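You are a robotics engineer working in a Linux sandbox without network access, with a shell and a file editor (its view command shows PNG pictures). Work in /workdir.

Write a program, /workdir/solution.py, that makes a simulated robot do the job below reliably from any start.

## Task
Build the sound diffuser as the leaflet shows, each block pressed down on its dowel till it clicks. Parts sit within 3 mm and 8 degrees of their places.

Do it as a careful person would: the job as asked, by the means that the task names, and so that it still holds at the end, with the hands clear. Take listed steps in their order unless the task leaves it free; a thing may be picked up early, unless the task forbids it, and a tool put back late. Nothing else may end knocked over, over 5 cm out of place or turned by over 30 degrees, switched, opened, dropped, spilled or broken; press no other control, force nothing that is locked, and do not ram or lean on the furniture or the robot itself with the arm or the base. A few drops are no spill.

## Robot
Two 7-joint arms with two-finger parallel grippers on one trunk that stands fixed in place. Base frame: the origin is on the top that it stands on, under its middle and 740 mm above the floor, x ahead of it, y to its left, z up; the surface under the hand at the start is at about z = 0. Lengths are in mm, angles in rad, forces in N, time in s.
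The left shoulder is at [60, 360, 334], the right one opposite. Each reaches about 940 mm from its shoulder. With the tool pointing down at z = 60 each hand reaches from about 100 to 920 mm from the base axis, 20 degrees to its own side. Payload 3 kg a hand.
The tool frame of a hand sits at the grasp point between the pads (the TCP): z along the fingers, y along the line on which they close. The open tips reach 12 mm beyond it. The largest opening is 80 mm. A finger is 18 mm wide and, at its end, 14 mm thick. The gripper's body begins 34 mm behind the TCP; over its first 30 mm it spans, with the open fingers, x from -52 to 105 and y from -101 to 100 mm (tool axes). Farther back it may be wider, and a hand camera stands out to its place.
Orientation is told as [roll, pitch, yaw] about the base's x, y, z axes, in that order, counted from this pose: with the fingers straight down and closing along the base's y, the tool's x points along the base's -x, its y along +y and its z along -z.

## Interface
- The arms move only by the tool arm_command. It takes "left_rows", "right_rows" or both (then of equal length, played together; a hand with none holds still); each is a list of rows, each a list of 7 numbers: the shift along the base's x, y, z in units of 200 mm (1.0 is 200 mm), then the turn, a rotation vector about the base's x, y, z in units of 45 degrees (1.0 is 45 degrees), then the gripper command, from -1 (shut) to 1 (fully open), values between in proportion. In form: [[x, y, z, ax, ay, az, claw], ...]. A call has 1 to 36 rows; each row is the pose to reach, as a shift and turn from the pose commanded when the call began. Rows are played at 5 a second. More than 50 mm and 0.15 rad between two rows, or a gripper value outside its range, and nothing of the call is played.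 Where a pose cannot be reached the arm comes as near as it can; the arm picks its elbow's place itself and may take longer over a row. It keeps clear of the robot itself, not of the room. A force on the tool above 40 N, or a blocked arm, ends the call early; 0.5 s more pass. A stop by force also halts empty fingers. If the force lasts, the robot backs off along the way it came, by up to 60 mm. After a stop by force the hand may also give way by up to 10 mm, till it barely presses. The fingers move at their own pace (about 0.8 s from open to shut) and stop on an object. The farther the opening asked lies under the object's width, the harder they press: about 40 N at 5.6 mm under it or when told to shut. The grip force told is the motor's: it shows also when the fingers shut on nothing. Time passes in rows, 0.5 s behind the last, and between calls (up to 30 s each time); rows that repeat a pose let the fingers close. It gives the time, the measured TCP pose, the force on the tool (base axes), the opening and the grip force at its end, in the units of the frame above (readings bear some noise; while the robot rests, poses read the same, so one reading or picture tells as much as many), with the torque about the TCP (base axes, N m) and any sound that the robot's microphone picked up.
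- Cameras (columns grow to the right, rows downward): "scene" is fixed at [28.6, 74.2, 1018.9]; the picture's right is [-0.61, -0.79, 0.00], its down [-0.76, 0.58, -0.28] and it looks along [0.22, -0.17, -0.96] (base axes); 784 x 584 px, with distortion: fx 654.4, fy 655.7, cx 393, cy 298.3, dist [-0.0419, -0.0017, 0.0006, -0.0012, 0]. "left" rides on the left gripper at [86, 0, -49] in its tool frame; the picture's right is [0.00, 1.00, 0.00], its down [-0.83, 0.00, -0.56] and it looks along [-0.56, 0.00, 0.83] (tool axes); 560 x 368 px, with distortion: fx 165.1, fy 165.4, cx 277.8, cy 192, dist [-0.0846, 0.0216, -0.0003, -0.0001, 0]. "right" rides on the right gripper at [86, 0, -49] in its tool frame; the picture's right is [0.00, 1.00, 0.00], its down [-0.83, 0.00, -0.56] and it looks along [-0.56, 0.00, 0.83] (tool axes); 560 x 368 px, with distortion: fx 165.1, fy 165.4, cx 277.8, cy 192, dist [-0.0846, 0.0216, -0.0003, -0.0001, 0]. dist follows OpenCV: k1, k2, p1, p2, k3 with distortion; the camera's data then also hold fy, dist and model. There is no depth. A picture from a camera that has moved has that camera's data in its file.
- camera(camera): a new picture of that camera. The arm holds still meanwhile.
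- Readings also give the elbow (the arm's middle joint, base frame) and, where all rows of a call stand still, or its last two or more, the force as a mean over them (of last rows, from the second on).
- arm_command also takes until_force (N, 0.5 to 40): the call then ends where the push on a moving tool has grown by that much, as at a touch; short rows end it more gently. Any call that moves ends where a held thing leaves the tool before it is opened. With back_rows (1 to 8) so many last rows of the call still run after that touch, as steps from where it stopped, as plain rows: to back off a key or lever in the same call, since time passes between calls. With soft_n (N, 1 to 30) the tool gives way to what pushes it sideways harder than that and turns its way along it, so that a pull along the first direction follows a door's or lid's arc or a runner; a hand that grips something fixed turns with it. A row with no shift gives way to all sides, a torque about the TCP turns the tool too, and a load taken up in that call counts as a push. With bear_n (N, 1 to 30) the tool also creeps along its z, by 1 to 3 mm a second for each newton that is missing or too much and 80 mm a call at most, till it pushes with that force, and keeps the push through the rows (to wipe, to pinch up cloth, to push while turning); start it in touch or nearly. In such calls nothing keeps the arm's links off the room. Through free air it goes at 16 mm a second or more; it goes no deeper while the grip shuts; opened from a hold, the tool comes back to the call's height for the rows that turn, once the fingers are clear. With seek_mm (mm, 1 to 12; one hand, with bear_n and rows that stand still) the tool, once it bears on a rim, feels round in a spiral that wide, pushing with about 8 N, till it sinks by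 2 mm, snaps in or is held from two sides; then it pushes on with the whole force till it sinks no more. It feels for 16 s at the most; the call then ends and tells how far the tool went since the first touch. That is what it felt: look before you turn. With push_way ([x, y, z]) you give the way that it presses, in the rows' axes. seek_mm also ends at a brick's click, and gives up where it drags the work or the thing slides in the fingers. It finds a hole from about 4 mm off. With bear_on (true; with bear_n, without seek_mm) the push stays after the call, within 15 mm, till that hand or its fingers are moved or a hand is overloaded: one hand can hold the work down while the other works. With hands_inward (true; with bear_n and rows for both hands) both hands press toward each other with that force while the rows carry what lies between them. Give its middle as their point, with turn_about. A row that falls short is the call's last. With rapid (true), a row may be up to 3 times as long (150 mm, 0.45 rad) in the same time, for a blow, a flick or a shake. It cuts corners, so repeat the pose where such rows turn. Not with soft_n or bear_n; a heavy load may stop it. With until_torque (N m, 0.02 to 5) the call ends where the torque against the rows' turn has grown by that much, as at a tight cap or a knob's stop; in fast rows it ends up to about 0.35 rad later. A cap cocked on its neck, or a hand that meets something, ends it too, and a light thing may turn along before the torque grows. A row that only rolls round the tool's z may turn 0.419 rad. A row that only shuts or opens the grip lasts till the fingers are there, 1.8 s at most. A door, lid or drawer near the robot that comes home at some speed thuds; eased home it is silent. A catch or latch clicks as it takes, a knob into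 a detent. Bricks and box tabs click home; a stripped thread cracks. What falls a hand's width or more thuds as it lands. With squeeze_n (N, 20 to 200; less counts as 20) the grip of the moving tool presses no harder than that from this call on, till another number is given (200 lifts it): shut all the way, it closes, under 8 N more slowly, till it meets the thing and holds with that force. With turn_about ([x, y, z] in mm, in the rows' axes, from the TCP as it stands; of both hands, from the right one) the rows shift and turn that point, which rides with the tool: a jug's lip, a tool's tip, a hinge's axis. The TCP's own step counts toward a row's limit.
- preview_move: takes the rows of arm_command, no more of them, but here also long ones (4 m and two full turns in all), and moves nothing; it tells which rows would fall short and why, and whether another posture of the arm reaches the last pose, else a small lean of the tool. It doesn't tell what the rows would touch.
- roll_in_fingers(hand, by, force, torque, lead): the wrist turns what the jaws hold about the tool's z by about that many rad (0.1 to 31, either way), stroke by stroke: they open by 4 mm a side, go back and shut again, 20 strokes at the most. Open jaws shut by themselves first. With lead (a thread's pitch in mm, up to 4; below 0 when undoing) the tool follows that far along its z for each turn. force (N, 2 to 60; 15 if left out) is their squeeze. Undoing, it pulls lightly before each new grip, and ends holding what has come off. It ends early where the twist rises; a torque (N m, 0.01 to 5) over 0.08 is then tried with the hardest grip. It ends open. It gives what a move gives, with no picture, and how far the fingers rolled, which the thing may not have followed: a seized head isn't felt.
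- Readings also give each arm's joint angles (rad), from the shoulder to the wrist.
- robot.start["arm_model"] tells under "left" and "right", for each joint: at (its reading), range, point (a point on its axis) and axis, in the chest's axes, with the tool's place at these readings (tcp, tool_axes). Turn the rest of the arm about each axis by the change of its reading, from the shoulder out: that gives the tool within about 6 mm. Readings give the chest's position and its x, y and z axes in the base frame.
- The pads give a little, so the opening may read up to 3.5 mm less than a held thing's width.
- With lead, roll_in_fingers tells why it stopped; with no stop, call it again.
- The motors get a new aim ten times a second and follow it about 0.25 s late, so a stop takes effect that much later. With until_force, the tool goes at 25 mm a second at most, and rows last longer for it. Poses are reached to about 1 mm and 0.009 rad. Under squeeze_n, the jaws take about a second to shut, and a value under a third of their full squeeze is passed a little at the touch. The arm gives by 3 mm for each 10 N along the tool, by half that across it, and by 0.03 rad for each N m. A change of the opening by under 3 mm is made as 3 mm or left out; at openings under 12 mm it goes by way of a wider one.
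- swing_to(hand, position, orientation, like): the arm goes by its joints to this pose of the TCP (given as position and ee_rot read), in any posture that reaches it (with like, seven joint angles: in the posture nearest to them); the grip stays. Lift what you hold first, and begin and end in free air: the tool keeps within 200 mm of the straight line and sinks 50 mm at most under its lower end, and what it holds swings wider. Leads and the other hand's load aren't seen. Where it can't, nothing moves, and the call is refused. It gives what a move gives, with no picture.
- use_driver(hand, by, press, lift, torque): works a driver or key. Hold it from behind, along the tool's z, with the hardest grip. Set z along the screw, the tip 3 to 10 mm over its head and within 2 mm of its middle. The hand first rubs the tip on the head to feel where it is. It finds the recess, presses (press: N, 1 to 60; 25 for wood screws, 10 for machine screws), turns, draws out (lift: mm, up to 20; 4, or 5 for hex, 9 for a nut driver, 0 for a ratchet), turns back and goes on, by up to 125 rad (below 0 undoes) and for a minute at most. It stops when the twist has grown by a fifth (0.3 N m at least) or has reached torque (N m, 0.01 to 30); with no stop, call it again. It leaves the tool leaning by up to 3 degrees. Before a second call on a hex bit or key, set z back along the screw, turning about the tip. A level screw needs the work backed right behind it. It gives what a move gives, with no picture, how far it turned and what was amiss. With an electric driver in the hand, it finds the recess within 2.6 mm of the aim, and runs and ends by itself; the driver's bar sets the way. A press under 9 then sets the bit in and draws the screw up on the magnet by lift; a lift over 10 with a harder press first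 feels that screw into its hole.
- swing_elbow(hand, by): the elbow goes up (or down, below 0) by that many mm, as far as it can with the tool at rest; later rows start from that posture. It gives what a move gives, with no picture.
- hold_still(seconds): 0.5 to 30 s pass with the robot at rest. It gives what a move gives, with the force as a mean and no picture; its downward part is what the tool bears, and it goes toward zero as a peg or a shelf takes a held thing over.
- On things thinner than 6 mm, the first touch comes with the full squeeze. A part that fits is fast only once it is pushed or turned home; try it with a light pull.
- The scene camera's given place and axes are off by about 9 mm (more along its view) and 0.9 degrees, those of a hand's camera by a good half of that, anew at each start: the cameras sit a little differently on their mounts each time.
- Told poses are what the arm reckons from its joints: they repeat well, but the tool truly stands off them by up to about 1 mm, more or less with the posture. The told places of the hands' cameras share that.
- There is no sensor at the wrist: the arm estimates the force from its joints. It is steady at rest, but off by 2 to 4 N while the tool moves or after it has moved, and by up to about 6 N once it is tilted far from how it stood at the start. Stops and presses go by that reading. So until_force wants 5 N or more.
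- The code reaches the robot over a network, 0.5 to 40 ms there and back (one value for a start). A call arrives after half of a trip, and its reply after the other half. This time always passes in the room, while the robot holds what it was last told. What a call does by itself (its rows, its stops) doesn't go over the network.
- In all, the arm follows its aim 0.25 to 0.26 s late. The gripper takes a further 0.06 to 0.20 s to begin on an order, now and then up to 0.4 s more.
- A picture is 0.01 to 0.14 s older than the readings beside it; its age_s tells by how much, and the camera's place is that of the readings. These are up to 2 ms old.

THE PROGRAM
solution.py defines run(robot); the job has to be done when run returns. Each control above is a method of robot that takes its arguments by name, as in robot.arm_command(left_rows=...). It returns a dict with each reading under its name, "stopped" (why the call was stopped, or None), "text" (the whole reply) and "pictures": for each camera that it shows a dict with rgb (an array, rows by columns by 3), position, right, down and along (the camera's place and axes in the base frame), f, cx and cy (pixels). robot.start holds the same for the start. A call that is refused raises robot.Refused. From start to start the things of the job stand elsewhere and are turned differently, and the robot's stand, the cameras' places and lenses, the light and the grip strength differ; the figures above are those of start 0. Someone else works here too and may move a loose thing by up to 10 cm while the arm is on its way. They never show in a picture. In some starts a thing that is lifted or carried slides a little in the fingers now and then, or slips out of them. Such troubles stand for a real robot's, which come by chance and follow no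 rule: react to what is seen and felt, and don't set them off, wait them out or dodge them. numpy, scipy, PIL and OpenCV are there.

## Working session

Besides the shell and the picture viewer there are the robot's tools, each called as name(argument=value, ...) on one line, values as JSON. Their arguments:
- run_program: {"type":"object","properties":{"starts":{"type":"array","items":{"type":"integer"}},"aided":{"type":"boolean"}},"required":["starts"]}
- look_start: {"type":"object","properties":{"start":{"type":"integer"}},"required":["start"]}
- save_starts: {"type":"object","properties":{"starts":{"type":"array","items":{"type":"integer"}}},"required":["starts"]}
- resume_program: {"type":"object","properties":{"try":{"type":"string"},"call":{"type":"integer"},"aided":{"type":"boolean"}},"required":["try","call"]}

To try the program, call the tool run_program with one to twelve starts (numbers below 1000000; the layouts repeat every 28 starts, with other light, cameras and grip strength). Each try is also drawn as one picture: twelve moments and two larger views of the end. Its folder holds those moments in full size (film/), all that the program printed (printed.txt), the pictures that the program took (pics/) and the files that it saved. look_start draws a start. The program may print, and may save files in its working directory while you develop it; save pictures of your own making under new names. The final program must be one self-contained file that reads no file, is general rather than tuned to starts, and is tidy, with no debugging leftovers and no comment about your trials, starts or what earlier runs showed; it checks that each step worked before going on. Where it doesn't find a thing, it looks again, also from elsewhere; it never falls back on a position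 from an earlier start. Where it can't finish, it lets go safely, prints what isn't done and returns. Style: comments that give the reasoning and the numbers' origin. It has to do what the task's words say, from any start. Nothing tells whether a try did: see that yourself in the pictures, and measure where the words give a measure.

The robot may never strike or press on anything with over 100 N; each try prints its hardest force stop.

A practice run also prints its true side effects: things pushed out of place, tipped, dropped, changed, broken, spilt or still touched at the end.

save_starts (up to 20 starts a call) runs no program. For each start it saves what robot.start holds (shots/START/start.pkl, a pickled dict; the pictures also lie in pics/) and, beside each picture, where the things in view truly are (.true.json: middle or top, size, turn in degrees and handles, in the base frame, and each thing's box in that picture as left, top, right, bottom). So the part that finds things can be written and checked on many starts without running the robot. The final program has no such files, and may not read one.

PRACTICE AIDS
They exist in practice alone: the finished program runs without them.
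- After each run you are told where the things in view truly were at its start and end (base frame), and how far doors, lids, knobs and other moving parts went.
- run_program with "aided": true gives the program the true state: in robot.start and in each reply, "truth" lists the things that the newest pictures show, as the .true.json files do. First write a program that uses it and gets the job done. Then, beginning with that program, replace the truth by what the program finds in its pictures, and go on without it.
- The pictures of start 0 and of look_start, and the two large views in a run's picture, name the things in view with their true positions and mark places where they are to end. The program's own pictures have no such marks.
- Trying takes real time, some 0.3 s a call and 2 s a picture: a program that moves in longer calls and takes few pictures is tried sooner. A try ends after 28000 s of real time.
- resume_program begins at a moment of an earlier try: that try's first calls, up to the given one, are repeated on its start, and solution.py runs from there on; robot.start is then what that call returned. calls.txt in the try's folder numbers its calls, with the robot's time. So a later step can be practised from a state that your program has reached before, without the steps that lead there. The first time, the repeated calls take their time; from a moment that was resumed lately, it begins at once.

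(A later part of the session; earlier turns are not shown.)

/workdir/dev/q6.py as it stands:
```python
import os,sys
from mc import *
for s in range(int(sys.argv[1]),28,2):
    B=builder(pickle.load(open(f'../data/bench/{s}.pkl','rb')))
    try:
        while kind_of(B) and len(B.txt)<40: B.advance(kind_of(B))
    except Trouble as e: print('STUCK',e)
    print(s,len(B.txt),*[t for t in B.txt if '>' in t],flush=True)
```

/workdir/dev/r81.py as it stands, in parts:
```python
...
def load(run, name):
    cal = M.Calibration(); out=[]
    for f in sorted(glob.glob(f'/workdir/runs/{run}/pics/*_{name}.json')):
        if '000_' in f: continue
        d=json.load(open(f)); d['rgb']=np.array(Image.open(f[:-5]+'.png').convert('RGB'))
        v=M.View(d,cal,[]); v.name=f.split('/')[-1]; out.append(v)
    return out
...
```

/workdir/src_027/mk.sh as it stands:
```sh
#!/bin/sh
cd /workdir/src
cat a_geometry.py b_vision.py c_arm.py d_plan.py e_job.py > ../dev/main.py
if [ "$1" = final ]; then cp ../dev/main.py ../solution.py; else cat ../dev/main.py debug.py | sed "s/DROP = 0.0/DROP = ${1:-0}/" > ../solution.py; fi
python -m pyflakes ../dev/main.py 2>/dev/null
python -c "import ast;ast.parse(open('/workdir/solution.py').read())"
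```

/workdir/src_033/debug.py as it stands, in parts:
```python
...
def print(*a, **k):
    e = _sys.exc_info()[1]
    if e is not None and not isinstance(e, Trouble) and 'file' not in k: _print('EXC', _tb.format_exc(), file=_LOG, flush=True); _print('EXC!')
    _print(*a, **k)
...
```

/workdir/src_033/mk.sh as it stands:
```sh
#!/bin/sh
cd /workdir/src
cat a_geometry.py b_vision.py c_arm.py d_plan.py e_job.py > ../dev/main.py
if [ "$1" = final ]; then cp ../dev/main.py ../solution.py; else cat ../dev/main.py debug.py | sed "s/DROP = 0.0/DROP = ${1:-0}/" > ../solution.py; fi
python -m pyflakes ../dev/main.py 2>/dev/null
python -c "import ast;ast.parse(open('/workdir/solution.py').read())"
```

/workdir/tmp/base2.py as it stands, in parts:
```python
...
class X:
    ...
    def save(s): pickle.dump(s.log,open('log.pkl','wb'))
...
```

```bash
cd /workdir/dev; pkill -f q6.py; python - <<'EOF'
from mc import *
import collections
print(collections.Counter(b.kind for b in pickle.load(open('../data/bench/2.pkl','rb'))[2]))
EOF
cd ..; ./src/mk.sh final; awk 'length>120{print FILENAME": "FNR": "length}' solution.py; diff src_033/solution_final.py solution.py; cp -r src src_034; cp solution.py src_034/solution_final.py
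```

```text
Counter({'honey': 5, 'dark': 4, 'red': 4, 'pale': 4})
418a419,422
>     stayed = refine(block, [view], [], (1.5, 0.7, 1.5, 0.003, 0.015, 0.003), axes)
>     # From 35 degrees of tilt on, the camera looks straight down on the block, and false slides fit its few edges, too.
>     if pose[5] > np.radians(35) and stayed.score > 0.45:
>         return stayed
426d429
<     stayed = refine(block, [view], [], (1.5, 0.7, 1.5, 0.003, 0.015, 0.003), axes)
672,675c675,678
<     grids = [find_dowels(view) for view in views]
<     enough = max(10, 0.85 * max(count for count, _ in grids))   # a part of the grid fits at several places
<     sightings = [(view, found) for view, (count, found) in zip(views, grids)
<                  if count > enough and np.linalg.norm(found[:2] - place[:2]) < 30]
---
>     dowels = CELLS @ turn(place[2]).T + [*place[:2], DOWEL_TOP]
>     whole = [view for view in views if view.sees(dowels).all()]     # a part of the grid fits at several places
>     sightings = [(view, found) for view, (count, found) in zip(whole, map(find_dowels, whole))
>                  if count > 10 and np.linalg.norm(found[:2] - place[:2]) < 30]
678c681,682
<     slopes = np.vstack([np.c_[np.eye(2), -view.told_axes[:2]] for view, _ in sightings])
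---
>     # A shift along the view hardly shows in that; it is left to the fit, which tries it from three sides.
>     slopes = np.vstack([np.c_[np.eye(2), -view.told_axes[:2, :2]] for view, _ in sightings])
680c684
<     x, y, *shift = np.linalg.solve(slopes.T @ slopes + np.diag([0, 0, 0.02, 0.02, 0.02]), slopes.T @ seen)
---
>     x, y, *shift = np.linalg.solve(slopes.T @ slopes + np.diag([0, 0, 0.02, 0.02]), slopes.T @ seen)
691c695
<     numbers = np.r_[x, y, place[2], shift, 0, 0, 0]
---
>     numbers, depths = np.r_[x, y, place[2], shift, 0, 0, 0, 0], np.outer([0, -9, 9], np.eye(9)[5])
695c699
<         numbers, _ = best([numbers, other_end], (4, 3, 2, 1.5))
---
>         numbers, _ = best([*(numbers + depths), *(other_end + depths)], (4, 3, 2, 1.5))
700a705,707
>     if agreement < 0.33:    # a true fit agrees by 0.4 and more, a false one by about 0.1
>         calibration.mount = np.zeros(6)
>         return None
705c712
<     return numbers[:3] if agreement > 0.33 else None
---
>     return numbers[:3]
1021c1028
<         self.shunned = []       # boxes where a block found no flat place to rest, or could not be stood up
---
>         self.shunned = []       # boxes where a block found no flat place to rest, or had to be taken away
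1326a1334,1343
>     def way_to(self, pose):
>         """The empty hand's waypoints to above the pose, or None; by the hub where it has no room to turn."""
>         arm, route = self.arm, self.bench.route
>         way = route(arm, arm.pose, pose, OPEN_HAND)
>         if way is None:
>             onward = route(arm, arm.hub, pose, OPEN_HAND)
>             back = onward and route(arm, arm.pose, arm.hub, OPEN_HAND)
>             way = back and back + onward
>         return way
> 
1390c1407
<             way = self.bench.route(arm, arm.pose, pose, OPEN_HAND)
---
>             way = self.way_to(pose)
1544,1545c1561,1562
<         grip, arm, route = move.grip, move.grip.arm, self.bench.route
<         move.way_on = route(arm, grip.pose, move.pose, gripper(grip.width) + FITTINGS + [grip.hold])
---
>         grip, arm = move.grip, move.grip.arm
>         move.way_on = self.bench.route(arm, grip.pose, move.pose, gripper(grip.width) + FITTINGS + [grip.hold])
1550c1567
<         move.way_in = route(arm, arm.pose, grip.pose, OPEN_HAND)
---
>         move.way_in = self.way_to(grip.pose)
1616a1634,1641
>     def squared(self, move, block, slack):
>         """The pose that puts the held block just there; None if it has swivelled more than the hand can make up for."""
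>         pose = pose_for(self.hold, block, move.pose)
>         # The margin that the move was planned with covers a tenth of a radian; beyond that the room is checked anew.
>         if abs(pose[5] - move.pose[5]) < 0.1 or self.bench.room(move.grip, pose[None], slack)[0] > 0:
>             return pose
>         return None
> 
1634c1659,1661
<         pose = pose_for(self.hold, target, move.pose)
---
>         pose = self.squared(move, target, 16)
>         if pose is None:    # then it is set down on an edge, and drops flat
>             pose = move.pose
1641c1668
<         bench.shunned += [move.grip.block] * (not move.grip.upright)
---
>         bench.shunned.append(move.grip.block)       # so that no block goes round in circles
1661c1688,1691
<         return pose_for(self.hold, seat, move.pose)
---
>         pose = self.squared(move, seat, 4)
>         if pose is None:
>             raise Trouble(f'a {self.hold.kind} block has swivelled too far in the fingers to be put on')
>         return pose
```

run_program(starts=[81,84,85,86,87,88,89,90,91,92,93,94], aided=false)

```text
start 81: the program ran to its end; ended at 1903 s after 1001 calls; force stops 0; side effects: none; picture: runs/034_start81/film.png
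truly, at the start (base frame, mm): diffuser backboard middle [256.0, -58.0, 17.0], turned -94.0 degrees; pale wooden block middle [224.0, 222.0, 17.0], turned -60.0 degrees; pale wooden block middle [210.0, -250.0, 17.0], turned -87.0 degrees; pale wooden block middle [65.0, 145.0, 13.0], turned 53.0 degrees; pale wooden block middle [210.0, -325.0, 17.0], turned -88.0 degrees; honey wooden block middle [210.0, -400.0, 29.0], turned -89.0 degrees; honey wooden block middle [123.0, 224.0, 19.0], turned -111.0 degrees; honey wooden block middle [285.0, -250.0, 29.0], turned -86.0 degrees; honey wooden block middle [291.0, 274.0, 29.0], turned -91.0 degrees; honey wooden block middle [291.0, 199.0, 29.0], turned -92.0 degrees; red wooden block middle [285.0, -325.0, 42.0], turned -86.0 degrees; red wooden block middle [291.0, 124.0, 42.0], turned -93.0 degrees; red wooden block middle [285.0, -400.0, 42.0], turned -89.0 degrees; red wooden block middle [360.0, -250.0, 42.0], turned -88.0 degrees; dark wooden block middle [366.0, 274.0, 54.0], turned -94.0 degrees; dark wooden block middle [360.0, -325.0, 54.0], turned -87.0 degrees
truly, at the end (base frame, mm): diffuser backboard middle [257.0, -59.0, 17.0], turned -94.0 degrees; pale wooden block middle [323.0, -64.0, 33.0], turned -4.0 degrees; pale wooden block middle [278.0, -139.0, 33.0], turned -94.0 degrees; pale wooden block middle [251.0, 20.0, 33.0], turned 86.0 degrees; pale wooden block middle [206.0, -55.0, 33.0], turned -4.0 degrees; honey wooden block middle [284.0, -61.0, 45.0], turned -94.0 degrees; honey wooden block middle [209.0, -16.0, 45.0], turned -4.0 degrees; honey wooden block middle [317.0, -141.0, 45.0], turned -94.0 degrees; honey wooden block middle [328.0, 14.0, 45.0], turned 176.0 degrees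; honey wooden block middle [203.0, -94.0, 45.0], turned -4.0 degrees; red wooden block middle [289.0, 17.0, 58.0], turned -94.0 degrees; red wooden block middle [320.0, -103.0, 58.0], turned 176.0 degrees; red wooden block middle [248.0, -19.0, 58.0], turned -4.0 degrees; red wooden block middle [239.0, -136.0, 58.0], turned -94.0 degrees; dark wooden block middle [212.0, 23.0, 70.0], turned -94.0 degrees; dark wooden block middle [281.0, -100.0, 70.0], turned -94.0 degrees
a pale block is no longer where it was; looking again
a block slipped out of the fingers; looking again
a block slipped out of the fingers; looking again
Done: every block has clicked onto its dowel.

start 84: the program ran to its end; ended at 1525 s after 840 calls; force stops 0; side effects: none; picture: runs/034_start84/film.png
truly, at the start (base frame, mm): diffuser backboard middle [256.0, -70.0, 17.0], turned -92.0 degrees; pale wooden block middle [137.0, 233.0, 13.0], turned 128.0 degrees; pale wooden block middle [210.0, -250.0, 17.0], turned -87.0 degrees; pale wooden block middle [212.0, 146.0, 17.0], turned -82.0 degrees; pale wooden block middle [210.0, -325.0, 17.0], turned -88.0 degrees; honey wooden block middle [210.0, -400.0, 29.0], turned -89.0 degrees; honey wooden block middle [130.0, 98.0, 19.0], turned -147.0 degrees; honey wooden block middle [285.0, -250.0, 29.0], turned -86.0 degrees; honey wooden block middle [285.0, 270.0, 29.0], turned -92.0 degrees; honey wooden block middle [285.0, 195.0, 29.0], turned -92.0 degrees; red wooden block middle [285.0, -325.0, 42.0], turned -86.0 degrees; red wooden block middle [285.0, 120.0, 42.0], turned -93.0 degrees; red wooden block middle [285.0, -400.0, 42.0], turned -89.0 degrees; red wooden block middle [360.0, -250.0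, 42.0], turned -88.0 degrees; dark wooden block middle [360.0, 270.0, 54.0], turned -94.0 degrees; dark wooden block middle [360.0, -325.0, 54.0], turned -87.0 degrees
truly, at the end (base frame, mm): diffuser backboard middle [255.0, -72.0, 17.0], turned -93.0 degrees; pale wooden block middle [204.0, -70.0, 33.0], turned 88.0 degrees; pale wooden block middle [278.0, -151.0, 33.0], turned -92.0 degrees; pale wooden block middle [246.0, 6.0, 33.0], turned -3.0 degrees; pale wooden block middle [321.0, -75.0, 33.0], turned -93.0 degrees; honey wooden block middle [202.0, -109.0, 45.0], turned -3.0 degrees; honey wooden block middle [206.0, -31.0, 45.0], turned -93.0 degrees; honey wooden block middle [317.0, -153.0, 45.0], turned -92.0 degrees; honey wooden block middle [324.0, 3.0, 45.0], turned 177.0 degrees; honey wooden block middle [282.0, -73.0, 45.0], turned -93.0 degrees; red wooden block middle [239.0, -150.0, 58.0], turned -3.0 degrees; red wooden block middle [285.0, 5.0, 58.0], turned -92.0 degrees; red wooden block middle [245.0, -33.0, 58.0], turned 87.0 degrees; red wooden block middle [319.0, -114.0, 58.0], turned -93.0 degrees; dark wooden block middle [243.0, -72.0, 70.0], turned -93.0 degrees; dark wooden block middle [280.0, -112.0, 70.0], turned -92.0 degrees
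a pale block has slid too far in the fingers to be pressed; looking again
a pale block found no flat place to stand; looking again
a pale block found no flat place to stand; looking again
a pale block found no flat place to stand; looking again
a pale block found no flat place to stand; looking again
a pale block found no flat place to stand; looking again
a pale block found no flat place to stand; looking again
a pale block found no flat place to stand; looking again
a pale block found no flat place to stand; looking again
a block slipped out of the fingers; looking again
Done: every block has clicked onto its dowel.

start 85: the program ran to its end; ended at 1344 s after 765 calls; force stops 1, the hardest at 40 N; side effects: none; picture: runs/034_start85/film.png
truly, at the start (base frame, mm): diffuser backboard middle [274.0, -73.0, 17.0], turned -87.0 degrees; pale wooden block middle [118.0, 175.0, 13.0], turned 30.0 degrees; pale wooden block middle [210.0, -250.0, 17.0], turned -87.0 degrees; pale wooden block middle [197.0, 132.0, 17.0], turned 164.0 degrees; pale wooden block middle [210.0, -325.0, 17.0], turned -88.0 degrees; honey wooden block middle [210.0, -400.0, 29.0], turned -89.0 degrees; honey wooden block middle [41.0, 149.0, 19.0], turned 3.0 degrees; honey wooden block middle [285.0, -250.0, 29.0], turned -86.0 degrees; honey wooden block middle [285.0, 270.0, 29.0], turned -92.0 degrees; honey wooden block middle [285.0, 195.0, 29.0], turned -92.0 degrees; red wooden block middle [285.0, -325.0, 42.0], turned -86.0 degrees; red wooden block middle [285.0, 120.0, 42.0], turned -93.0 degrees; red wooden block middle [285.0, -400.0, 42.0], turned -89.0 degrees; red wooden block middle [360.0, -250.0, 42.0], turned -88.0 degrees; dark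 wooden block middle [360.0, 270.0, 54.0], turned -94.0 degrees; dark wooden block middle [360.0, -325.0, 54.0], turned -87.0 degrees
truly, at the end (base frame, mm): diffuser backboard middle [272.0, -75.0, 17.0], turned -87.0 degrees; pale wooden block middle [222.0, -77.0, 33.0], turned 3.0 degrees; pale wooden block middle [303.0, -152.0, 33.0], turned -87.0 degrees; pale wooden block middle [338.0, -72.0, 33.0], turned -87.0 degrees; pale wooden block middle [257.0, 2.0, 33.0], turned 3.0 degrees; honey wooden block middle [299.0, -74.0, 45.0], turned -177.0 degrees; honey wooden block middle [342.0, -150.0, 45.0], turned -88.0 degrees; honey wooden block middle [223.0, -116.0, 45.0], turned -88.0 degrees; honey wooden block middle [335.0, 6.0, 45.0], turned -177.0 degrees; honey wooden block middle [220.0, -39.0, 45.0], turned -88.0 degrees; red wooden block middle [259.0, -37.0, 58.0], turned -177.0 degrees; red wooden block middle [296.0, 4.0, 58.0], turned -88.0 degrees; red wooden block middle [264.0, -153.0, 58.0], turned 3.0 degrees; red wooden block middle [340.0, -111.0, 58.0], turned -88.0 degrees; dark wooden block middle [218.0, 0.0, 70.0], turned -87.0 degrees; dark wooden block middle [301.0, -113.0, 70.0], turned -87.0 degrees
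a pale block has slid too far in the fingers to be pressed; looking again
a block slipped out of the fingers; looking again
Done: every block has clicked onto its dowel.

start 86: the program ran to its end; ended at 1069 s after 569 calls; force stops 0; side effects: none; picture: runs/034_start86/film.png
truly, at the start (base frame, mm): diffuser backboard middle [247.0, 39.0, 17.0], turned -90.0 degrees; pale wooden block middle [210.0, -150.0, 17.0], turned -87.0 degrees; pale wooden block middle [220.0, 299.0, 17.0], turned -116.0 degrees; honey wooden block middle [210.0, 220.0, 29.0], turned -94.0 degrees; honey wooden block middle [285.0, -150.0, 29.0], turned -86.0 degrees; honey wooden block middle [285.0, 370.0, 29.0], turned -92.0 degrees; honey wooden block middle [285.0, 295.0, 29.0], turned -92.0 degrees; red wooden block middle [285.0, -225.0, 42.0], turned -86.0 degrees; red wooden block middle [285.0, 220.0, 42.0], turned -93.0 degrees; red wooden block middle [285.0, -300.0, 42.0], turned -89.0 degrees; red wooden block middle [360.0, -150.0, 42.0], turned -88.0 degrees; dark wooden block middle [360.0, 370.0, 54.0], turned -94.0 degrees; dark wooden block middle [360.0, -225.0, 54.0], turned -87.0 degrees; dark wooden block middle [360.0, 295.0, 54.0], turned -90.0 degrees; dark wooden block middle [360.0, 220.0, 54.0], turned -93.0 degrees; dark wooden block middle [360.0, -300.0, 54.0], turned -86.0 degrees
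truly, at the end (base frame, mm): diffuser backboard middle [248.0, 42.0, 17.0], turned -89.0 degrees; pale wooden block middle [234.0, 120.0, 33.0], turned -179.0 degrees; pale wooden block middle [276.0, -35.0, 33.0], turned -89.0 degrees; pale wooden block middle [197.0, 41.0, 33.0], turned -179.0 degrees; pale wooden block middle [314.0, 43.0, 33.0], turned -89.0 degrees; honey wooden block middle [315.0, -35.0, 45.0], turned -89.0 degrees; honey wooden block middle [312.0, 121.0, 45.0], turned -89.0 degrees; honey wooden block middle [197.0, 2.0, 45.0], turned -89.0 degrees; honey wooden block middle [275.0, 43.0, 45.0], turned -89.0 degrees; honey wooden block middle [196.0, 80.0, 45.0], turned -89.0 degrees; red wooden block middle [237.0, -36.0, 58.0], turned -89.0 degrees; red wooden block middle [273.0, 121.0, 58.0], turned -179.0 degrees; red wooden block middle [235.0, 81.0, 58.0], turned -89.0 degrees; red wooden block middle [314.0, 4.0, 58.0], turned -89.0 degrees; dark wooden block middle [236.0, 42.0, 70.0], turned -179.0 degrees; dark wooden block middle [275.0, 4.0, 70.0], turned -89.0 degrees
Done: every block has clicked onto its dowel.

start 87: the program ran to its end; ended at 1369 s after 723 calls; force stops 0; side effects: none; picture: runs/034_start87/film.png
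truly, at the start (base frame, mm): diffuser backboard middle [269.0, -75.0, 17.0], turned -87.0 degrees; pale wooden block middle [210.0, 270.0, 17.0], turned -90.0 degrees; pale wooden block middle [210.0, -250.0, 17.0], turned -87.0 degrees; pale wooden block middle [225.0, 183.0, 17.0], turned 177.0 degrees; pale wooden block middle [210.0, -325.0, 17.0], turned -88.0 degrees; honey wooden block middle [210.0, -400.0, 29.0], turned -89.0 degrees; honey wooden block middle [46.0, 146.0, 19.0], turned 69.0 degrees; honey wooden block middle [285.0, -250.0, 29.0], turned -86.0 degrees; honey wooden block middle [285.0, 270.0, 29.0], turned -92.0 degrees; honey wooden block middle [285.0, 195.0, 29.0], turned -92.0 degrees; red wooden block middle [285.0, -325.0, 42.0], turned -86.0 degrees; red wooden block middle [285.0, 120.0, 42.0], turned -93.0 degrees; red wooden block middle [285.0, -400.0, 42.0], turned -89.0 degrees; red wooden block middle [360.0, -250.0, 42.0], turned -88.0 degrees; dark wooden block middle [360.0, 270.0, 54.0], turned -94.0 degrees; dark wooden block middle [360.0, -325.0, 54.0], turned -87.0 degrees
truly, at the end (base frame, mm): diffuser backboard middle [270.0, -75.0, 17.0], turned -87.0 degrees; pale wooden block middle [254.0, 2.0, 33.0], turned -178.0 degrees; pale wooden block middle [300.0, -152.0, 33.0], turned -87.0 degrees; pale wooden block middle [336.0, -72.0, 33.0], turned -177.0 degrees; pale wooden block middle [219.0, -78.0, 33.0], turned 3.0 degrees; honey wooden block middle [221.0, -117.0, 45.0], turned 93.0 degrees; honey wooden block middle [332.0, 6.0, 45.0], turned -87.0 degrees; honey wooden block middle [339.0, -150.0, 45.0], turned -88.0 degrees; honey wooden block middle [217.0, -39.0, 45.0], turned -87.0 degrees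; honey wooden block middle [297.0, -74.0, 45.0], turned -88.0 degrees; red wooden block middle [256.0, -37.0, 58.0], turned 3.0 degrees; red wooden block middle [293.0, 4.0, 58.0], turned -87.0 degrees; red wooden block middle [261.0, -154.0, 58.0], turned 3.0 degrees; red wooden block middle [337.0, -111.0, 58.0], turned -87.0 degrees; dark wooden block middle [215.0, 0.0, 70.0], turned -87.0 degrees; dark wooden block middle [299.0, -113.0, 70.0], turned -87.0 degrees
it found no way there; nothing moved; looking again
Done: every block has clicked onto its dowel.

start 88: the program ran to its end; ended at 1240 s after 719 calls; force stops 0; side effects: none; picture: runs/034_start88/film.png
truly, at the start (base frame, mm): diffuser backboard middle [277.0, -76.0, 17.0], turned -89.0 degrees; pale wooden block middle [213.0, 204.0, 17.0], turned -163.0 degrees; pale wooden block middle [210.0, -250.0, 17.0], turned -87.0 degrees; pale wooden block middle [116.0, 196.0, 13.0], turned 28.0 degrees; pale wooden block middle [210.0, -325.0, 17.0], turned -88.0 degrees; honey wooden block middle [210.0, -400.0, 29.0], turned -89.0 degrees; honey wooden block middle [61.0, 90.0, 19.0], turned -120.0 degrees; honey wooden block middle [285.0, -250.0, 29.0], turned -86.0 degrees; honey wooden block middle [289.0, 271.0, 29.0], turned -90.0 degrees; honey wooden block middle [291.0, 196.0, 29.0], turned -90.0 degrees; red wooden block middle [285.0, -325.0, 42.0], turned -86.0 degrees; red wooden block middle [294.0, 121.0, 42.0], turned -92.0 degrees; red wooden block middle [285.0, -400.0, 42.0], turned -89.0 degrees; red wooden block middle [360.0, -250.0, 42.0], turned -88.0 degrees; dark wooden block middle [364.0, 274.0, 54.0], turned -92.0 degrees; dark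 wooden block middle [360.0, -325.0, 54.0], turned -87.0 degrees
truly, at the end (base frame, mm): diffuser backboard middle [276.0, -76.0, 17.0], turned -89.0 degrees; pale wooden block middle [225.0, -77.0, 33.0], turned -179.0 degrees; pale wooden block middle [305.0, -154.0, 33.0], turned -89.0 degrees; pale wooden block middle [263.0, 2.0, 33.0], turned 1.0 degrees; pale wooden block middle [342.0, -75.0, 33.0], turned 1.0 degrees; honey wooden block middle [226.0, -116.0, 45.0], turned 91.0 degrees; honey wooden block middle [225.0, -38.0, 45.0], turned -89.0 degrees; honey wooden block middle [344.0, -153.0, 45.0], turned -89.0 degrees; honey wooden block middle [341.0, 3.0, 45.0], turned 1.0 degrees; honey wooden block middle [303.0, -76.0, 45.0], turned -89.0 degrees; red wooden block middle [264.0, -37.0, 58.0], turned 1.0 degrees; red wooden block middle [302.0, 2.0, 58.0], turned -89.0 degrees; red wooden block middle [266.0, -154.0, 58.0], turned -179.0 degrees; red wooden block middle [343.0, -114.0, 58.0], turned -89.0 degrees; dark wooden block middle [224.0, 1.0, 70.0], turned -89.0 degrees; dark wooden block middle [304.0, -115.0, 70.0], turned -89.0 degrees
Done: every block has clicked onto its dowel.

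start 89: the program ran to its end; ended at 1274 s after 713 calls; force stops 0; side effects: none; picture: runs/034_start89/film.png
truly, at the start (base frame, mm): diffuser backboard middle [262.0, -62.0, 17.0], turned -90.0 degrees; pale wooden block middle [215.0, 194.0, 17.0], turned 75.0 degrees; pale wooden block middle [210.0, -250.0, 17.0], turned -87.0 degrees; pale wooden block middle [210.0, -325.0, 17.0], turned -88.0 degrees; honey wooden block middle [210.0, -400.0, 29.0], turned -89.0 degrees; honey wooden block middle [235.0, 104.0, 23.0], turned -6.0 degrees; honey wooden block middle [285.0, -250.0, 29.0], turned -86.0 degrees; honey wooden block middle [291.0, 270.0, 29.0], turned -92.0 degrees; honey wooden block middle [291.0, 195.0, 29.0], turned -92.0 degrees; red wooden block middle [285.0, -325.0, 42.0], turned -86.0 degrees; red wooden block middle [291.0, 120.0, 42.0], turned -94.0 degrees; red wooden block middle [285.0, -400.0, 42.0], turned -89.0 degrees; red wooden block middle [360.0, -250.0, 42.0], turned -88.0 degrees; dark wooden block middle [366.0, 270.0, 54.0], turned -94.0 degrees; dark wooden block middle [360.0, -325.0, 54.0], turned -87.0 degrees; dark wooden block middle [366.0, 195.0, 54.0], turned -90.0 degrees
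truly, at the end (base frame, mm): diffuser backboard middle [259.0, -58.0, 17.0], turned -91.0 degrees; pale wooden block middle [208.0, -57.0, 33.0], turned 89.0 degrees; pale wooden block middle [284.0, -137.0, 33.0], turned -91.0 degrees; pale wooden block middle [248.0, 20.0, 33.0], turned 89.0 degrees; pale wooden block middle [325.0, -59.0, 33.0], turned -1.0 degrees; honey wooden block middle [207.0, -96.0, 45.0], turned 0.0 degrees; honey wooden block middle [209.0, -18.0, 45.0], turned -1.0 degrees; honey wooden block middle [323.0, -137.0, 45.0], turned -91.0 degrees; honey wooden block middle [326.0, 19.0, 45.0], turned -1.0 degrees; honey wooden block middle [286.0, -59.0, 45.0], turned -91.0 degrees; red wooden block middle [324.0, -98.0, 58.0], turned -1.0 degrees; red wooden block middle [287.0, 19.0, 58.0], turned -91.0 degrees; red wooden block middle [248.0, -19.0, 58.0], turned -91.0 degrees; red wooden block middle [245.0, -136.0, 58.0], turned -91.0 degrees; dark wooden block middle [209.0, 21.0, 70.0], turned -91.0 degrees; dark wooden block middle [285.0, -98.0, 70.0], turned -91.0 degrees
the right forearm leant on something, up to 40 N
the right forearm leant on something, up to 6 N
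the right forearm leant on something, up to 6 N
Done: every block has clicked onto its dowel.

start 90: the program ran to its end; ended at 1280 s after 700 calls; force stops 1, the hardest at 40 N; side effects: none; picture: runs/034_start90/film.png
truly, at the start (base frame, mm): diffuser backboard middle [274.0, -78.0, 17.0], turned -88.0 degrees; pale wooden block middle [131.0, 236.0, 13.0], turned 72.0 degrees; pale wooden block middle [210.0, -250.0, 17.0], turned -87.0 degrees; pale wooden block middle [210.0, -325.0, 17.0], turned -88.0 degrees; honey wooden block middle [210.0, -400.0, 29.0], turned -89.0 degrees; honey wooden block middle [210.0, 120.0, 29.0], turned -94.0 degrees; honey wooden block middle [285.0, -250.0, 29.0], turned -86.0 degrees; honey wooden block middle [285.0, 270.0, 29.0], turned -92.0 degrees; honey wooden block middle [285.0, 195.0, 29.0], turned -92.0 degrees; red wooden block middle [285.0, -325.0, 42.0], turned -86.0 degrees; red wooden block middle [285.0, 120.0, 42.0], turned -93.0 degrees; red wooden block middle [285.0, -400.0, 42.0], turned -89.0 degrees; red wooden block middle [360.0, -250.0, 42.0], turned -88.0 degrees; dark wooden block middle [360.0, 270.0, 54.0], turned -94.0 degrees; dark wooden block middle [360.0, -325.0, 54.0], turned -87.0 degrees; dark wooden block middle [360.0, 195.0, 54.0], turned -90.0 degrees
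truly, at the end (base frame, mm): diffuser backboard middle [271.0, -80.0, 17.0], turned -88.0 degrees; pale wooden block middle [337.0, -78.0, 33.0], turned -178.0 degrees; pale wooden block middle [301.0, -157.0, 33.0], turned -89.0 degrees; pale wooden block middle [256.0, -2.0, 33.0], turned 2.0 degrees; pale wooden block middle [220.0, -82.0, 33.0], turned 2.0 degrees; honey wooden block middle [221.0, -121.0, 45.0], turned -178.0 degrees; honey wooden block middle [219.0, -43.0, 45.0], turned -88.0 degrees; honey wooden block middle [340.0, -156.0, 45.0], turned -88.0 degrees; honey wooden block middle [298.0, -79.0, 45.0], turned 92.0 degrees; honey wooden block middle [334.0, 0.0, 45.0], turned 2.0 degrees; red wooden block middle [262.0, -158.0, 58.0], turned 2.0 degrees; red wooden block middle [295.0, -1.0, 58.0], turned -88.0 degrees; red wooden block middle [257.0, -41.0, 58.0], turned 92.0 degrees; red wooden block middle [338.0, -117.0, 58.0], turned -88.0 degrees; dark wooden block middle [217.0, -4.0, 70.0], turned -88.0 degrees; dark wooden block middle [299.0, -118.0, 70.0], turned -88.0 degrees
Done: every block has clicked onto its dowel.

start 91: the program ran to its end; ended at 1153 s after 656 calls; force stops 0; side effects: none; picture: runs/034_start91/film.png
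truly, at the start (base frame, mm): diffuser backboard middle [248.0, -64.0, 17.0], turned -97.0 degrees; pale wooden block middle [53.0, 148.0, 13.0], turned 98.0 degrees; pale wooden block middle [210.0, -250.0, 17.0], turned -87.0 degrees; pale wooden block middle [210.0, 195.0, 17.0], turned -94.0 degrees; pale wooden block middle [210.0, -325.0, 17.0], turned -88.0 degrees; honey wooden block middle [210.0, -400.0, 29.0], turned -89.0 degrees; honey wooden block middle [210.0, 120.0, 29.0], turned -94.0 degrees; honey wooden block middle [285.0, -250.0, 29.0], turned -86.0 degrees; honey wooden block middle [285.0, 270.0, 29.0], turned -92.0 degrees; honey wooden block middle [285.0, 195.0, 29.0], turned -92.0 degrees; red wooden block middle [285.0, -325.0, 42.0], turned -86.0 degrees; red wooden block middle [285.0, 120.0, 42.0], turned -93.0 degrees; red wooden block middle [285.0, -400.0, 42.0], turned -89.0 degrees; red wooden block middle [360.0, -250.0, 42.0], turned -88.0 degrees; dark wooden block middle [360.0, 270.0, 54.0], turned -94.0 degrees; dark wooden block middle [360.0, -325.0, 54.0], turned -87.0 degrees
truly, at the end (base frame, mm): diffuser backboard middle [244.0, -63.0, 17.0], turned -98.0 degrees; pale wooden block middle [243.0, 16.0, 33.0], turned 82.0 degrees; pale wooden block middle [260.0, -144.0, 33.0], turned -98.0 degrees; pale wooden block middle [194.0, -56.0, 33.0], turned -98.0 degrees; pale wooden block middle [309.0, -72.0, 33.0], turned -8.0 degrees; honey wooden block middle [188.0, -95.0, 45.0], turned 82.0 degrees; honey wooden block middle [199.0, -17.0, 45.0], turned -98.0 degrees; honey wooden block middle [299.0, -150.0, 45.0], turned -98.0 degrees; honey wooden block middle [320.0, 5.0, 45.0], turned -8.0 degrees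; honey wooden block middle [271.0, -67.0, 45.0], turned -98.0 degrees; red wooden block middle [238.0, -23.0, 58.0], turned -8.0 degrees; red wooden block middle [282.0, 10.0, 58.0], turned -98.0 degrees; red wooden block middle [221.0, -139.0, 58.0], turned 172.0 degrees; red wooden block middle [304.0, -111.0, 58.0], turned -98.0 degrees; dark wooden block middle [204.0, 21.0, 70.0], turned -98.0 degrees; dark wooden block middle [265.0, -106.0, 70.0], turned -98.0 degrees
Done: every block has clicked onto its dowel.

start 92: the program ran to its end; ended at 1418 s after 754 calls; force stops 0; side effects: none; picture: runs/034_start92/film.png
truly, at the start (base frame, mm): diffuser backboard middle [245.0, -51.0, 17.0], turned -90.0 degrees; pale wooden block middle [210.0, 270.0, 17.0], turned -90.0 degrees; pale wooden block middle [210.0, -250.0, 17.0], turned -87.0 degrees; pale wooden block middle [210.0, -325.0, 17.0], turned -88.0 degrees; honey wooden block middle [210.0, -400.0, 29.0], turned -89.0 degrees; honey wooden block middle [216.0, 191.0, 23.0], turned -153.0 degrees; honey wooden block middle [285.0, -250.0, 29.0], turned -86.0 degrees; honey wooden block middle [285.0, 270.0, 29.0], turned -92.0 degrees; honey wooden block middle [285.0, 195.0, 29.0], turned -92.0 degrees; red wooden block middle [285.0, -325.0, 42.0], turned -86.0 degrees; red wooden block middle [285.0, 120.0, 42.0], turned -93.0 degrees; red wooden block middle [285.0, -400.0, 42.0], turned -89.0 degrees; red wooden block middle [360.0, -250.0, 42.0], turned -88.0 degrees; dark wooden block middle [360.0, 270.0, 54.0], turned -94.0 degrees; dark wooden block middle [360.0, -325.0, 54.0], turned -87.0 degrees; dark wooden block middle [360.0, 195.0, 54.0], turned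 -90.0 degrees
truly, at the end (base frame, mm): diffuser backboard middle [244.0, -51.0, 17.0], turned -89.0 degrees; pale wooden block middle [231.0, 27.0, 33.0], turned -89.0 degrees; pale wooden block middle [272.0, -129.0, 33.0], turned -89.0 degrees; pale wooden block middle [193.0, -52.0, 33.0], turned 1.0 degrees; pale wooden block middle [310.0, -50.0, 33.0], turned -89.0 degrees; honey wooden block middle [193.0, -91.0, 45.0], turned 90.0 degrees; honey wooden block middle [309.0, 28.0, 45.0], turned 1.0 degrees; honey wooden block middle [311.0, -128.0, 45.0], turned -89.0 degrees; honey wooden block middle [271.0, -51.0, 45.0], turned -89.0 degrees; honey wooden block middle [192.0, -13.0, 45.0], turned 1.0 degrees; red wooden block middle [231.0, -12.0, 58.0], turned 91.0 degrees; red wooden block middle [270.0, 27.0, 58.0], turned -90.0 degrees; red wooden block middle [233.0, -129.0, 58.0], turned 1.0 degrees; red wooden block middle [310.0, -89.0, 58.0], turned -89.0 degrees; dark wooden block middle [192.0, 26.0, 70.0], turned -89.0 degrees; dark wooden block middle [271.0, -90.0, 70.0], turned -89.0 degrees
Done: every block has clicked onto its dowel.

start 93: the program ran to its end; ended at 1262 s after 698 calls; force stops 0; side effects: none; picture: runs/034_start93/film.png
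truly, at the start (base frame, mm): diffuser backboard middle [259.0, -63.0, 17.0], turned -87.0 degrees; pale wooden block middle [136.0, 205.0, 13.0], turned 173.0 degrees; pale wooden block middle [210.0, -250.0, 17.0], turned -87.0 degrees; pale wooden block middle [210.0, 195.0, 17.0], turned -94.0 degrees; pale wooden block middle [210.0, -325.0, 17.0], turned -88.0 degrees; honey wooden block middle [210.0, -400.0, 29.0], turned -89.0 degrees; honey wooden block middle [100.0, 122.0, 19.0], turned -155.0 degrees; honey wooden block middle [285.0, -250.0, 29.0], turned -86.0 degrees; honey wooden block middle [285.0, 270.0, 29.0], turned -92.0 degrees; honey wooden block middle [285.0, 195.0, 29.0], turned -92.0 degrees; red wooden block middle [285.0, -325.0, 42.0], turned -86.0 degrees; red wooden block middle [285.0, 120.0, 42.0], turned -93.0 degrees; red wooden block middle [285.0, -400.0, 42.0], turned -89.0 degrees; red wooden block middle [360.0, -250.0, 42.0], turned -88.0 degrees; dark wooden block middle [360.0, 270.0, 54.0], turned -94.0 degrees; dark wooden block middle [360.0, -325.0, 54.0], turned -87.0 degrees
truly, at the end (base frame, mm): diffuser backboard middle [259.0, -65.0, 17.0], turned -86.0 degrees; pale wooden block middle [208.0, -68.0, 33.0], turned -176.0 degrees; pale wooden block middle [291.0, -141.0, 33.0], turned -86.0 degrees; pale wooden block middle [241.0, 12.0, 33.0], turned -86.0 degrees; pale wooden block middle [324.0, -60.0, 33.0], turned 4.0 degrees; honey wooden block middle [205.0, -29.0, 45.0], turned 94.0 degrees; honey wooden block middle [330.0, -138.0, 45.0], turned -86.0 degrees; honey wooden block middle [210.0, -107.0, 45.0], turned -87.0 degrees; honey wooden block middle [319.0, 18.0, 45.0], turned -86.0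 degrees; honey wooden block middle [286.0, -63.0, 45.0], turned -86.0 degrees; red wooden block middle [280.0, 15.0, 58.0], turned 4.0 degrees; red wooden block middle [252.0, -143.0, 58.0], turned -176.0 degrees; red wooden block middle [244.0, -27.0, 58.0], turned 4.0 degrees; red wooden block middle [327.0, -99.0, 58.0], turned -86.0 degrees; dark wooden block middle [202.0, 10.0, 70.0], turned -86.0 degrees; dark wooden block middle [288.0, -102.0, 70.0], turned -86.0 degrees
Done: every block has clicked onto its dowel.

start 94: the program ran to its end; ended at 1526 s after 759 calls; force stops 2, the hardest at 40 N; side effects: none; picture: runs/034_start94/film.png
truly, at the start (base frame, mm): diffuser backboard middle [274.0, -59.0, 17.0], turned -91.0 degrees; pale wooden block middle [210.0, -250.0, 17.0], turned -87.0 degrees; pale wooden block middle [125.0, 95.0, 13.0], turned -67.0 degrees; pale wooden block middle [210.0, -325.0, 17.0], turned -88.0 degrees; honey wooden block middle [210.0, -400.0, 29.0], turned -89.0 degrees; honey wooden block middle [195.0, 191.0, 23.0], turned -79.0 degrees; honey wooden block middle [285.0, -250.0, 29.0], turned -86.0 degrees; honey wooden block middle [285.0, 270.0, 29.0], turned -92.0 degrees; honey wooden block middle [285.0, 195.0, 29.0], turned -92.0 degrees; red wooden block middle [285.0, -325.0, 42.0], turned -86.0 degrees; red wooden block middle [285.0, 120.0, 42.0], turned -93.0 degrees; red wooden block middle [285.0, -400.0, 42.0], turned -89.0 degrees; red wooden block middle [360.0, -250.0, 42.0], turned -88.0 degrees; dark wooden block middle [360.0, 270.0, 54.0], turned -94.0 degrees; dark wooden block middle [360.0, -325.0, 54.0], turned -87.0 degrees; dark wooden block middle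 [360.0, 195.0, 54.0], turned -90.0 degrees
truly, at the end (base frame, mm): diffuser backboard middle [273.0, -58.0, 17.0], turned -91.0 degrees; pale wooden block middle [339.0, -60.0, 33.0], turned -2.0 degrees; pale wooden block middle [299.0, -137.0, 33.0], turned -91.0 degrees; pale wooden block middle [222.0, -57.0, 33.0], turned -91.0 degrees; pale wooden block middle [263.0, 20.0, 33.0], turned -1.0 degrees; honey wooden block middle [221.0, -96.0, 45.0], turned -1.0 degrees; honey wooden block middle [341.0, 18.0, 45.0], turned 0.0 degrees; honey wooden block middle [337.0, -138.0, 45.0], turned -90.0 degrees; honey wooden block middle [223.0, -18.0, 45.0], turned -91.0 degrees; honey wooden block middle [300.0, -59.0, 45.0], turned -91.0 degrees; red wooden block middle [262.0, -19.0, 58.0], turned -1.0 degrees; red wooden block middle [302.0, 19.0, 58.0], turned -91.0 degrees; red wooden block middle [260.0, -136.0, 58.0], turned 89.0 degrees; red wooden block middle [338.0, -99.0, 58.0], turned -91.0 degrees; dark wooden block middle [224.0, 21.0, 70.0], turned -91.0 degrees; dark wooden block middle [221.0, -135.0, 70.0], turned -91.0 degrees
a honey block is no longer where it was; looking again
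Done: every block has clicked onto its dowel.
```

```bash
cd /workdir && cmp solution.py src_034/solution_final.py && echo same && ls runs | tail -15 && ls runs/034_start89 && wc -l solution.py && ls src dev
```

```text
same
033_start82
033_start83
033_start84
034_start81
034_start84
034_start85
034_start86
034_start87
034_start88
034_start89
034_start90
034_start91
034_start92
034_start93
034_start94
calls.txt
film
film.png
pics
printed.txt
solution.py
1890 solution.py
dev:
ac.py
b1.py
c1.py
c2.py
c3.py
c3l.py
c4.py
c5.py
c6.py
c7.py
cal_all.py
cl.py
d1.py
d2.py
d3.py
d4.py
data.py
f1.py
fin.py
fp.py
g1.py
g2.py
h1.py
h2.py
h3.py
h4.py
h5.py
h6.py
ik1.py
ik2.py
ik3.py
ik4.py
kin.py
lp.py
main.py
mc.py
mc2.py
nc.py
o1.py
o2.py
o3.py
o4.py
o5.py
o6.py
o7.py
o8.py
p1.py
p2.py
p3.py
q5.py
q6.py
r1.py
r81.py
r81b.py
r84.py
r84b.py
r84c.py
r84d.py
r84e.py
rg.py
s1.py
s2.py
s3.py
st.py
t1.py
t10.py
t11.py
t12.py
t2.py
t3.py
t4.py
t5.py
t6.py
t7.py
t8.py
t9.py

src:
a_geometry.py
b_vision.py
c_arm.py
d_plan.py
debug.py
e_job.py
mk.sh
sub.py
```

```bash
cd /workdir && cat runs/034_start89/printed.txt | head -80; echo ------; cat runs/034_start84/printed.txt | head -80
```

```text
the right forearm leant on something, up to 40 N
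the right forearm leant on something, up to 6 N
the right forearm leant on something, up to 6 N
Done: every block has clicked onto its dowel.
------
a pale block has slid too far in the fingers to be pressed; looking again
a pale block found no flat place to stand; looking again
a pale block found no flat place to stand; looking again
a pale block found no flat place to stand; looking again
a pale block found no flat place to stand; looking again
a pale block found no flat place to stand; looking again
a pale block found no flat place to stand; looking again
a pale block found no flat place to stand; looking again
a pale block found no flat place to stand; looking again
a block slipped out of the fingers; looking again
Done: every block has clicked onto its dowel.
```

```bash
cd /workdir && python -c "
from PIL import Image
import glob
fs=sorted(glob.glob('runs/034_start*/film.png'))
im=Image.open(fs[0]); print(im.size)
W=560;H=400
M=Image.new('RGB',(W*3,H*2))
for k in range(2):
    M=Image.new('RGB',(W*3,H*2))
    for i,f in enumerate(fs[6*k:6*k+6]):
        M.paste(Image.open(f).crop((40,600,600,1000)),((i%3)*W,(i//3)*H))
    M.save(f'/tmp/end034_{k}.png')
print(fs)
"; cat dev/fp.py; grep -n -i "forearm\|leant" runs/034_start89/calls.txt | head; wc -l runs/034_start89/calls.txt; head -5 runs/034_start89/calls.txt
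```

```text
(1280, 1000)
['runs/034_start81/film.png', 'runs/034_start84/film.png', 'runs/034_start85/film.png', 'runs/034_start86/film.png', 'runs/034_start87/film.png', 'runs/034_start88/film.png', 'runs/034_start89/film.png', 'runs/034_start90/film.png', 'runs/034_start91/film.png', 'runs/034_start92/film.png', 'runs/034_start93/film.png', 'runs/034_start94/film.png']
import sys,json,glob,os,numpy as np
from scipy.spatial.transform import Rotation
np.set_printoptions(precision=0,suppress=True,linewidth=200)
def pics(run):
    F=sorted(glob.glob(f'/workdir/runs/{run}/pics/*.json'),key=lambda f:int(os.path.basename(f).split('_')[0]))
    return [(os.path.basename(f)[:-5],json.load(open(f))) for f in F if 'true' not in f]
if __name__=='__main__':
    calls=[l.split() for l in open(f'/workdir/runs/{sys.argv[1]}/calls.txt')]
    cams=[c for c in calls if c[3]=='camera']; P=[p for p in pics(sys.argv[1]) if not p[0].startswith('000')]
    print(len(cams),len(P))
    for c,(n,j) in list(zip(cams,P))[int(sys.argv[2]):int(sys.argv[3])]:
        r,d,a=(np.array(j[k]) for k in ('right','down','along')); y=r; x=-.83*d-.56*a; z=-.56*d+.83*a
        tcp=np.array(j['position'])-86*x+49*z
        ang=Rotation.from_matrix(np.array([x,y,z]).T@np.diag([-1,1,-1])).as_euler('ZXY',degrees=True)
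        print(c[0],c[1],n,tcp,ang)
713 runs/034_start89/calls.txt
1 4.0 s arm_command
2 7.8 s swing_to
3 10.6 s arm_command
4 10.7 s preview_move
5 13.1 s arm_command
```

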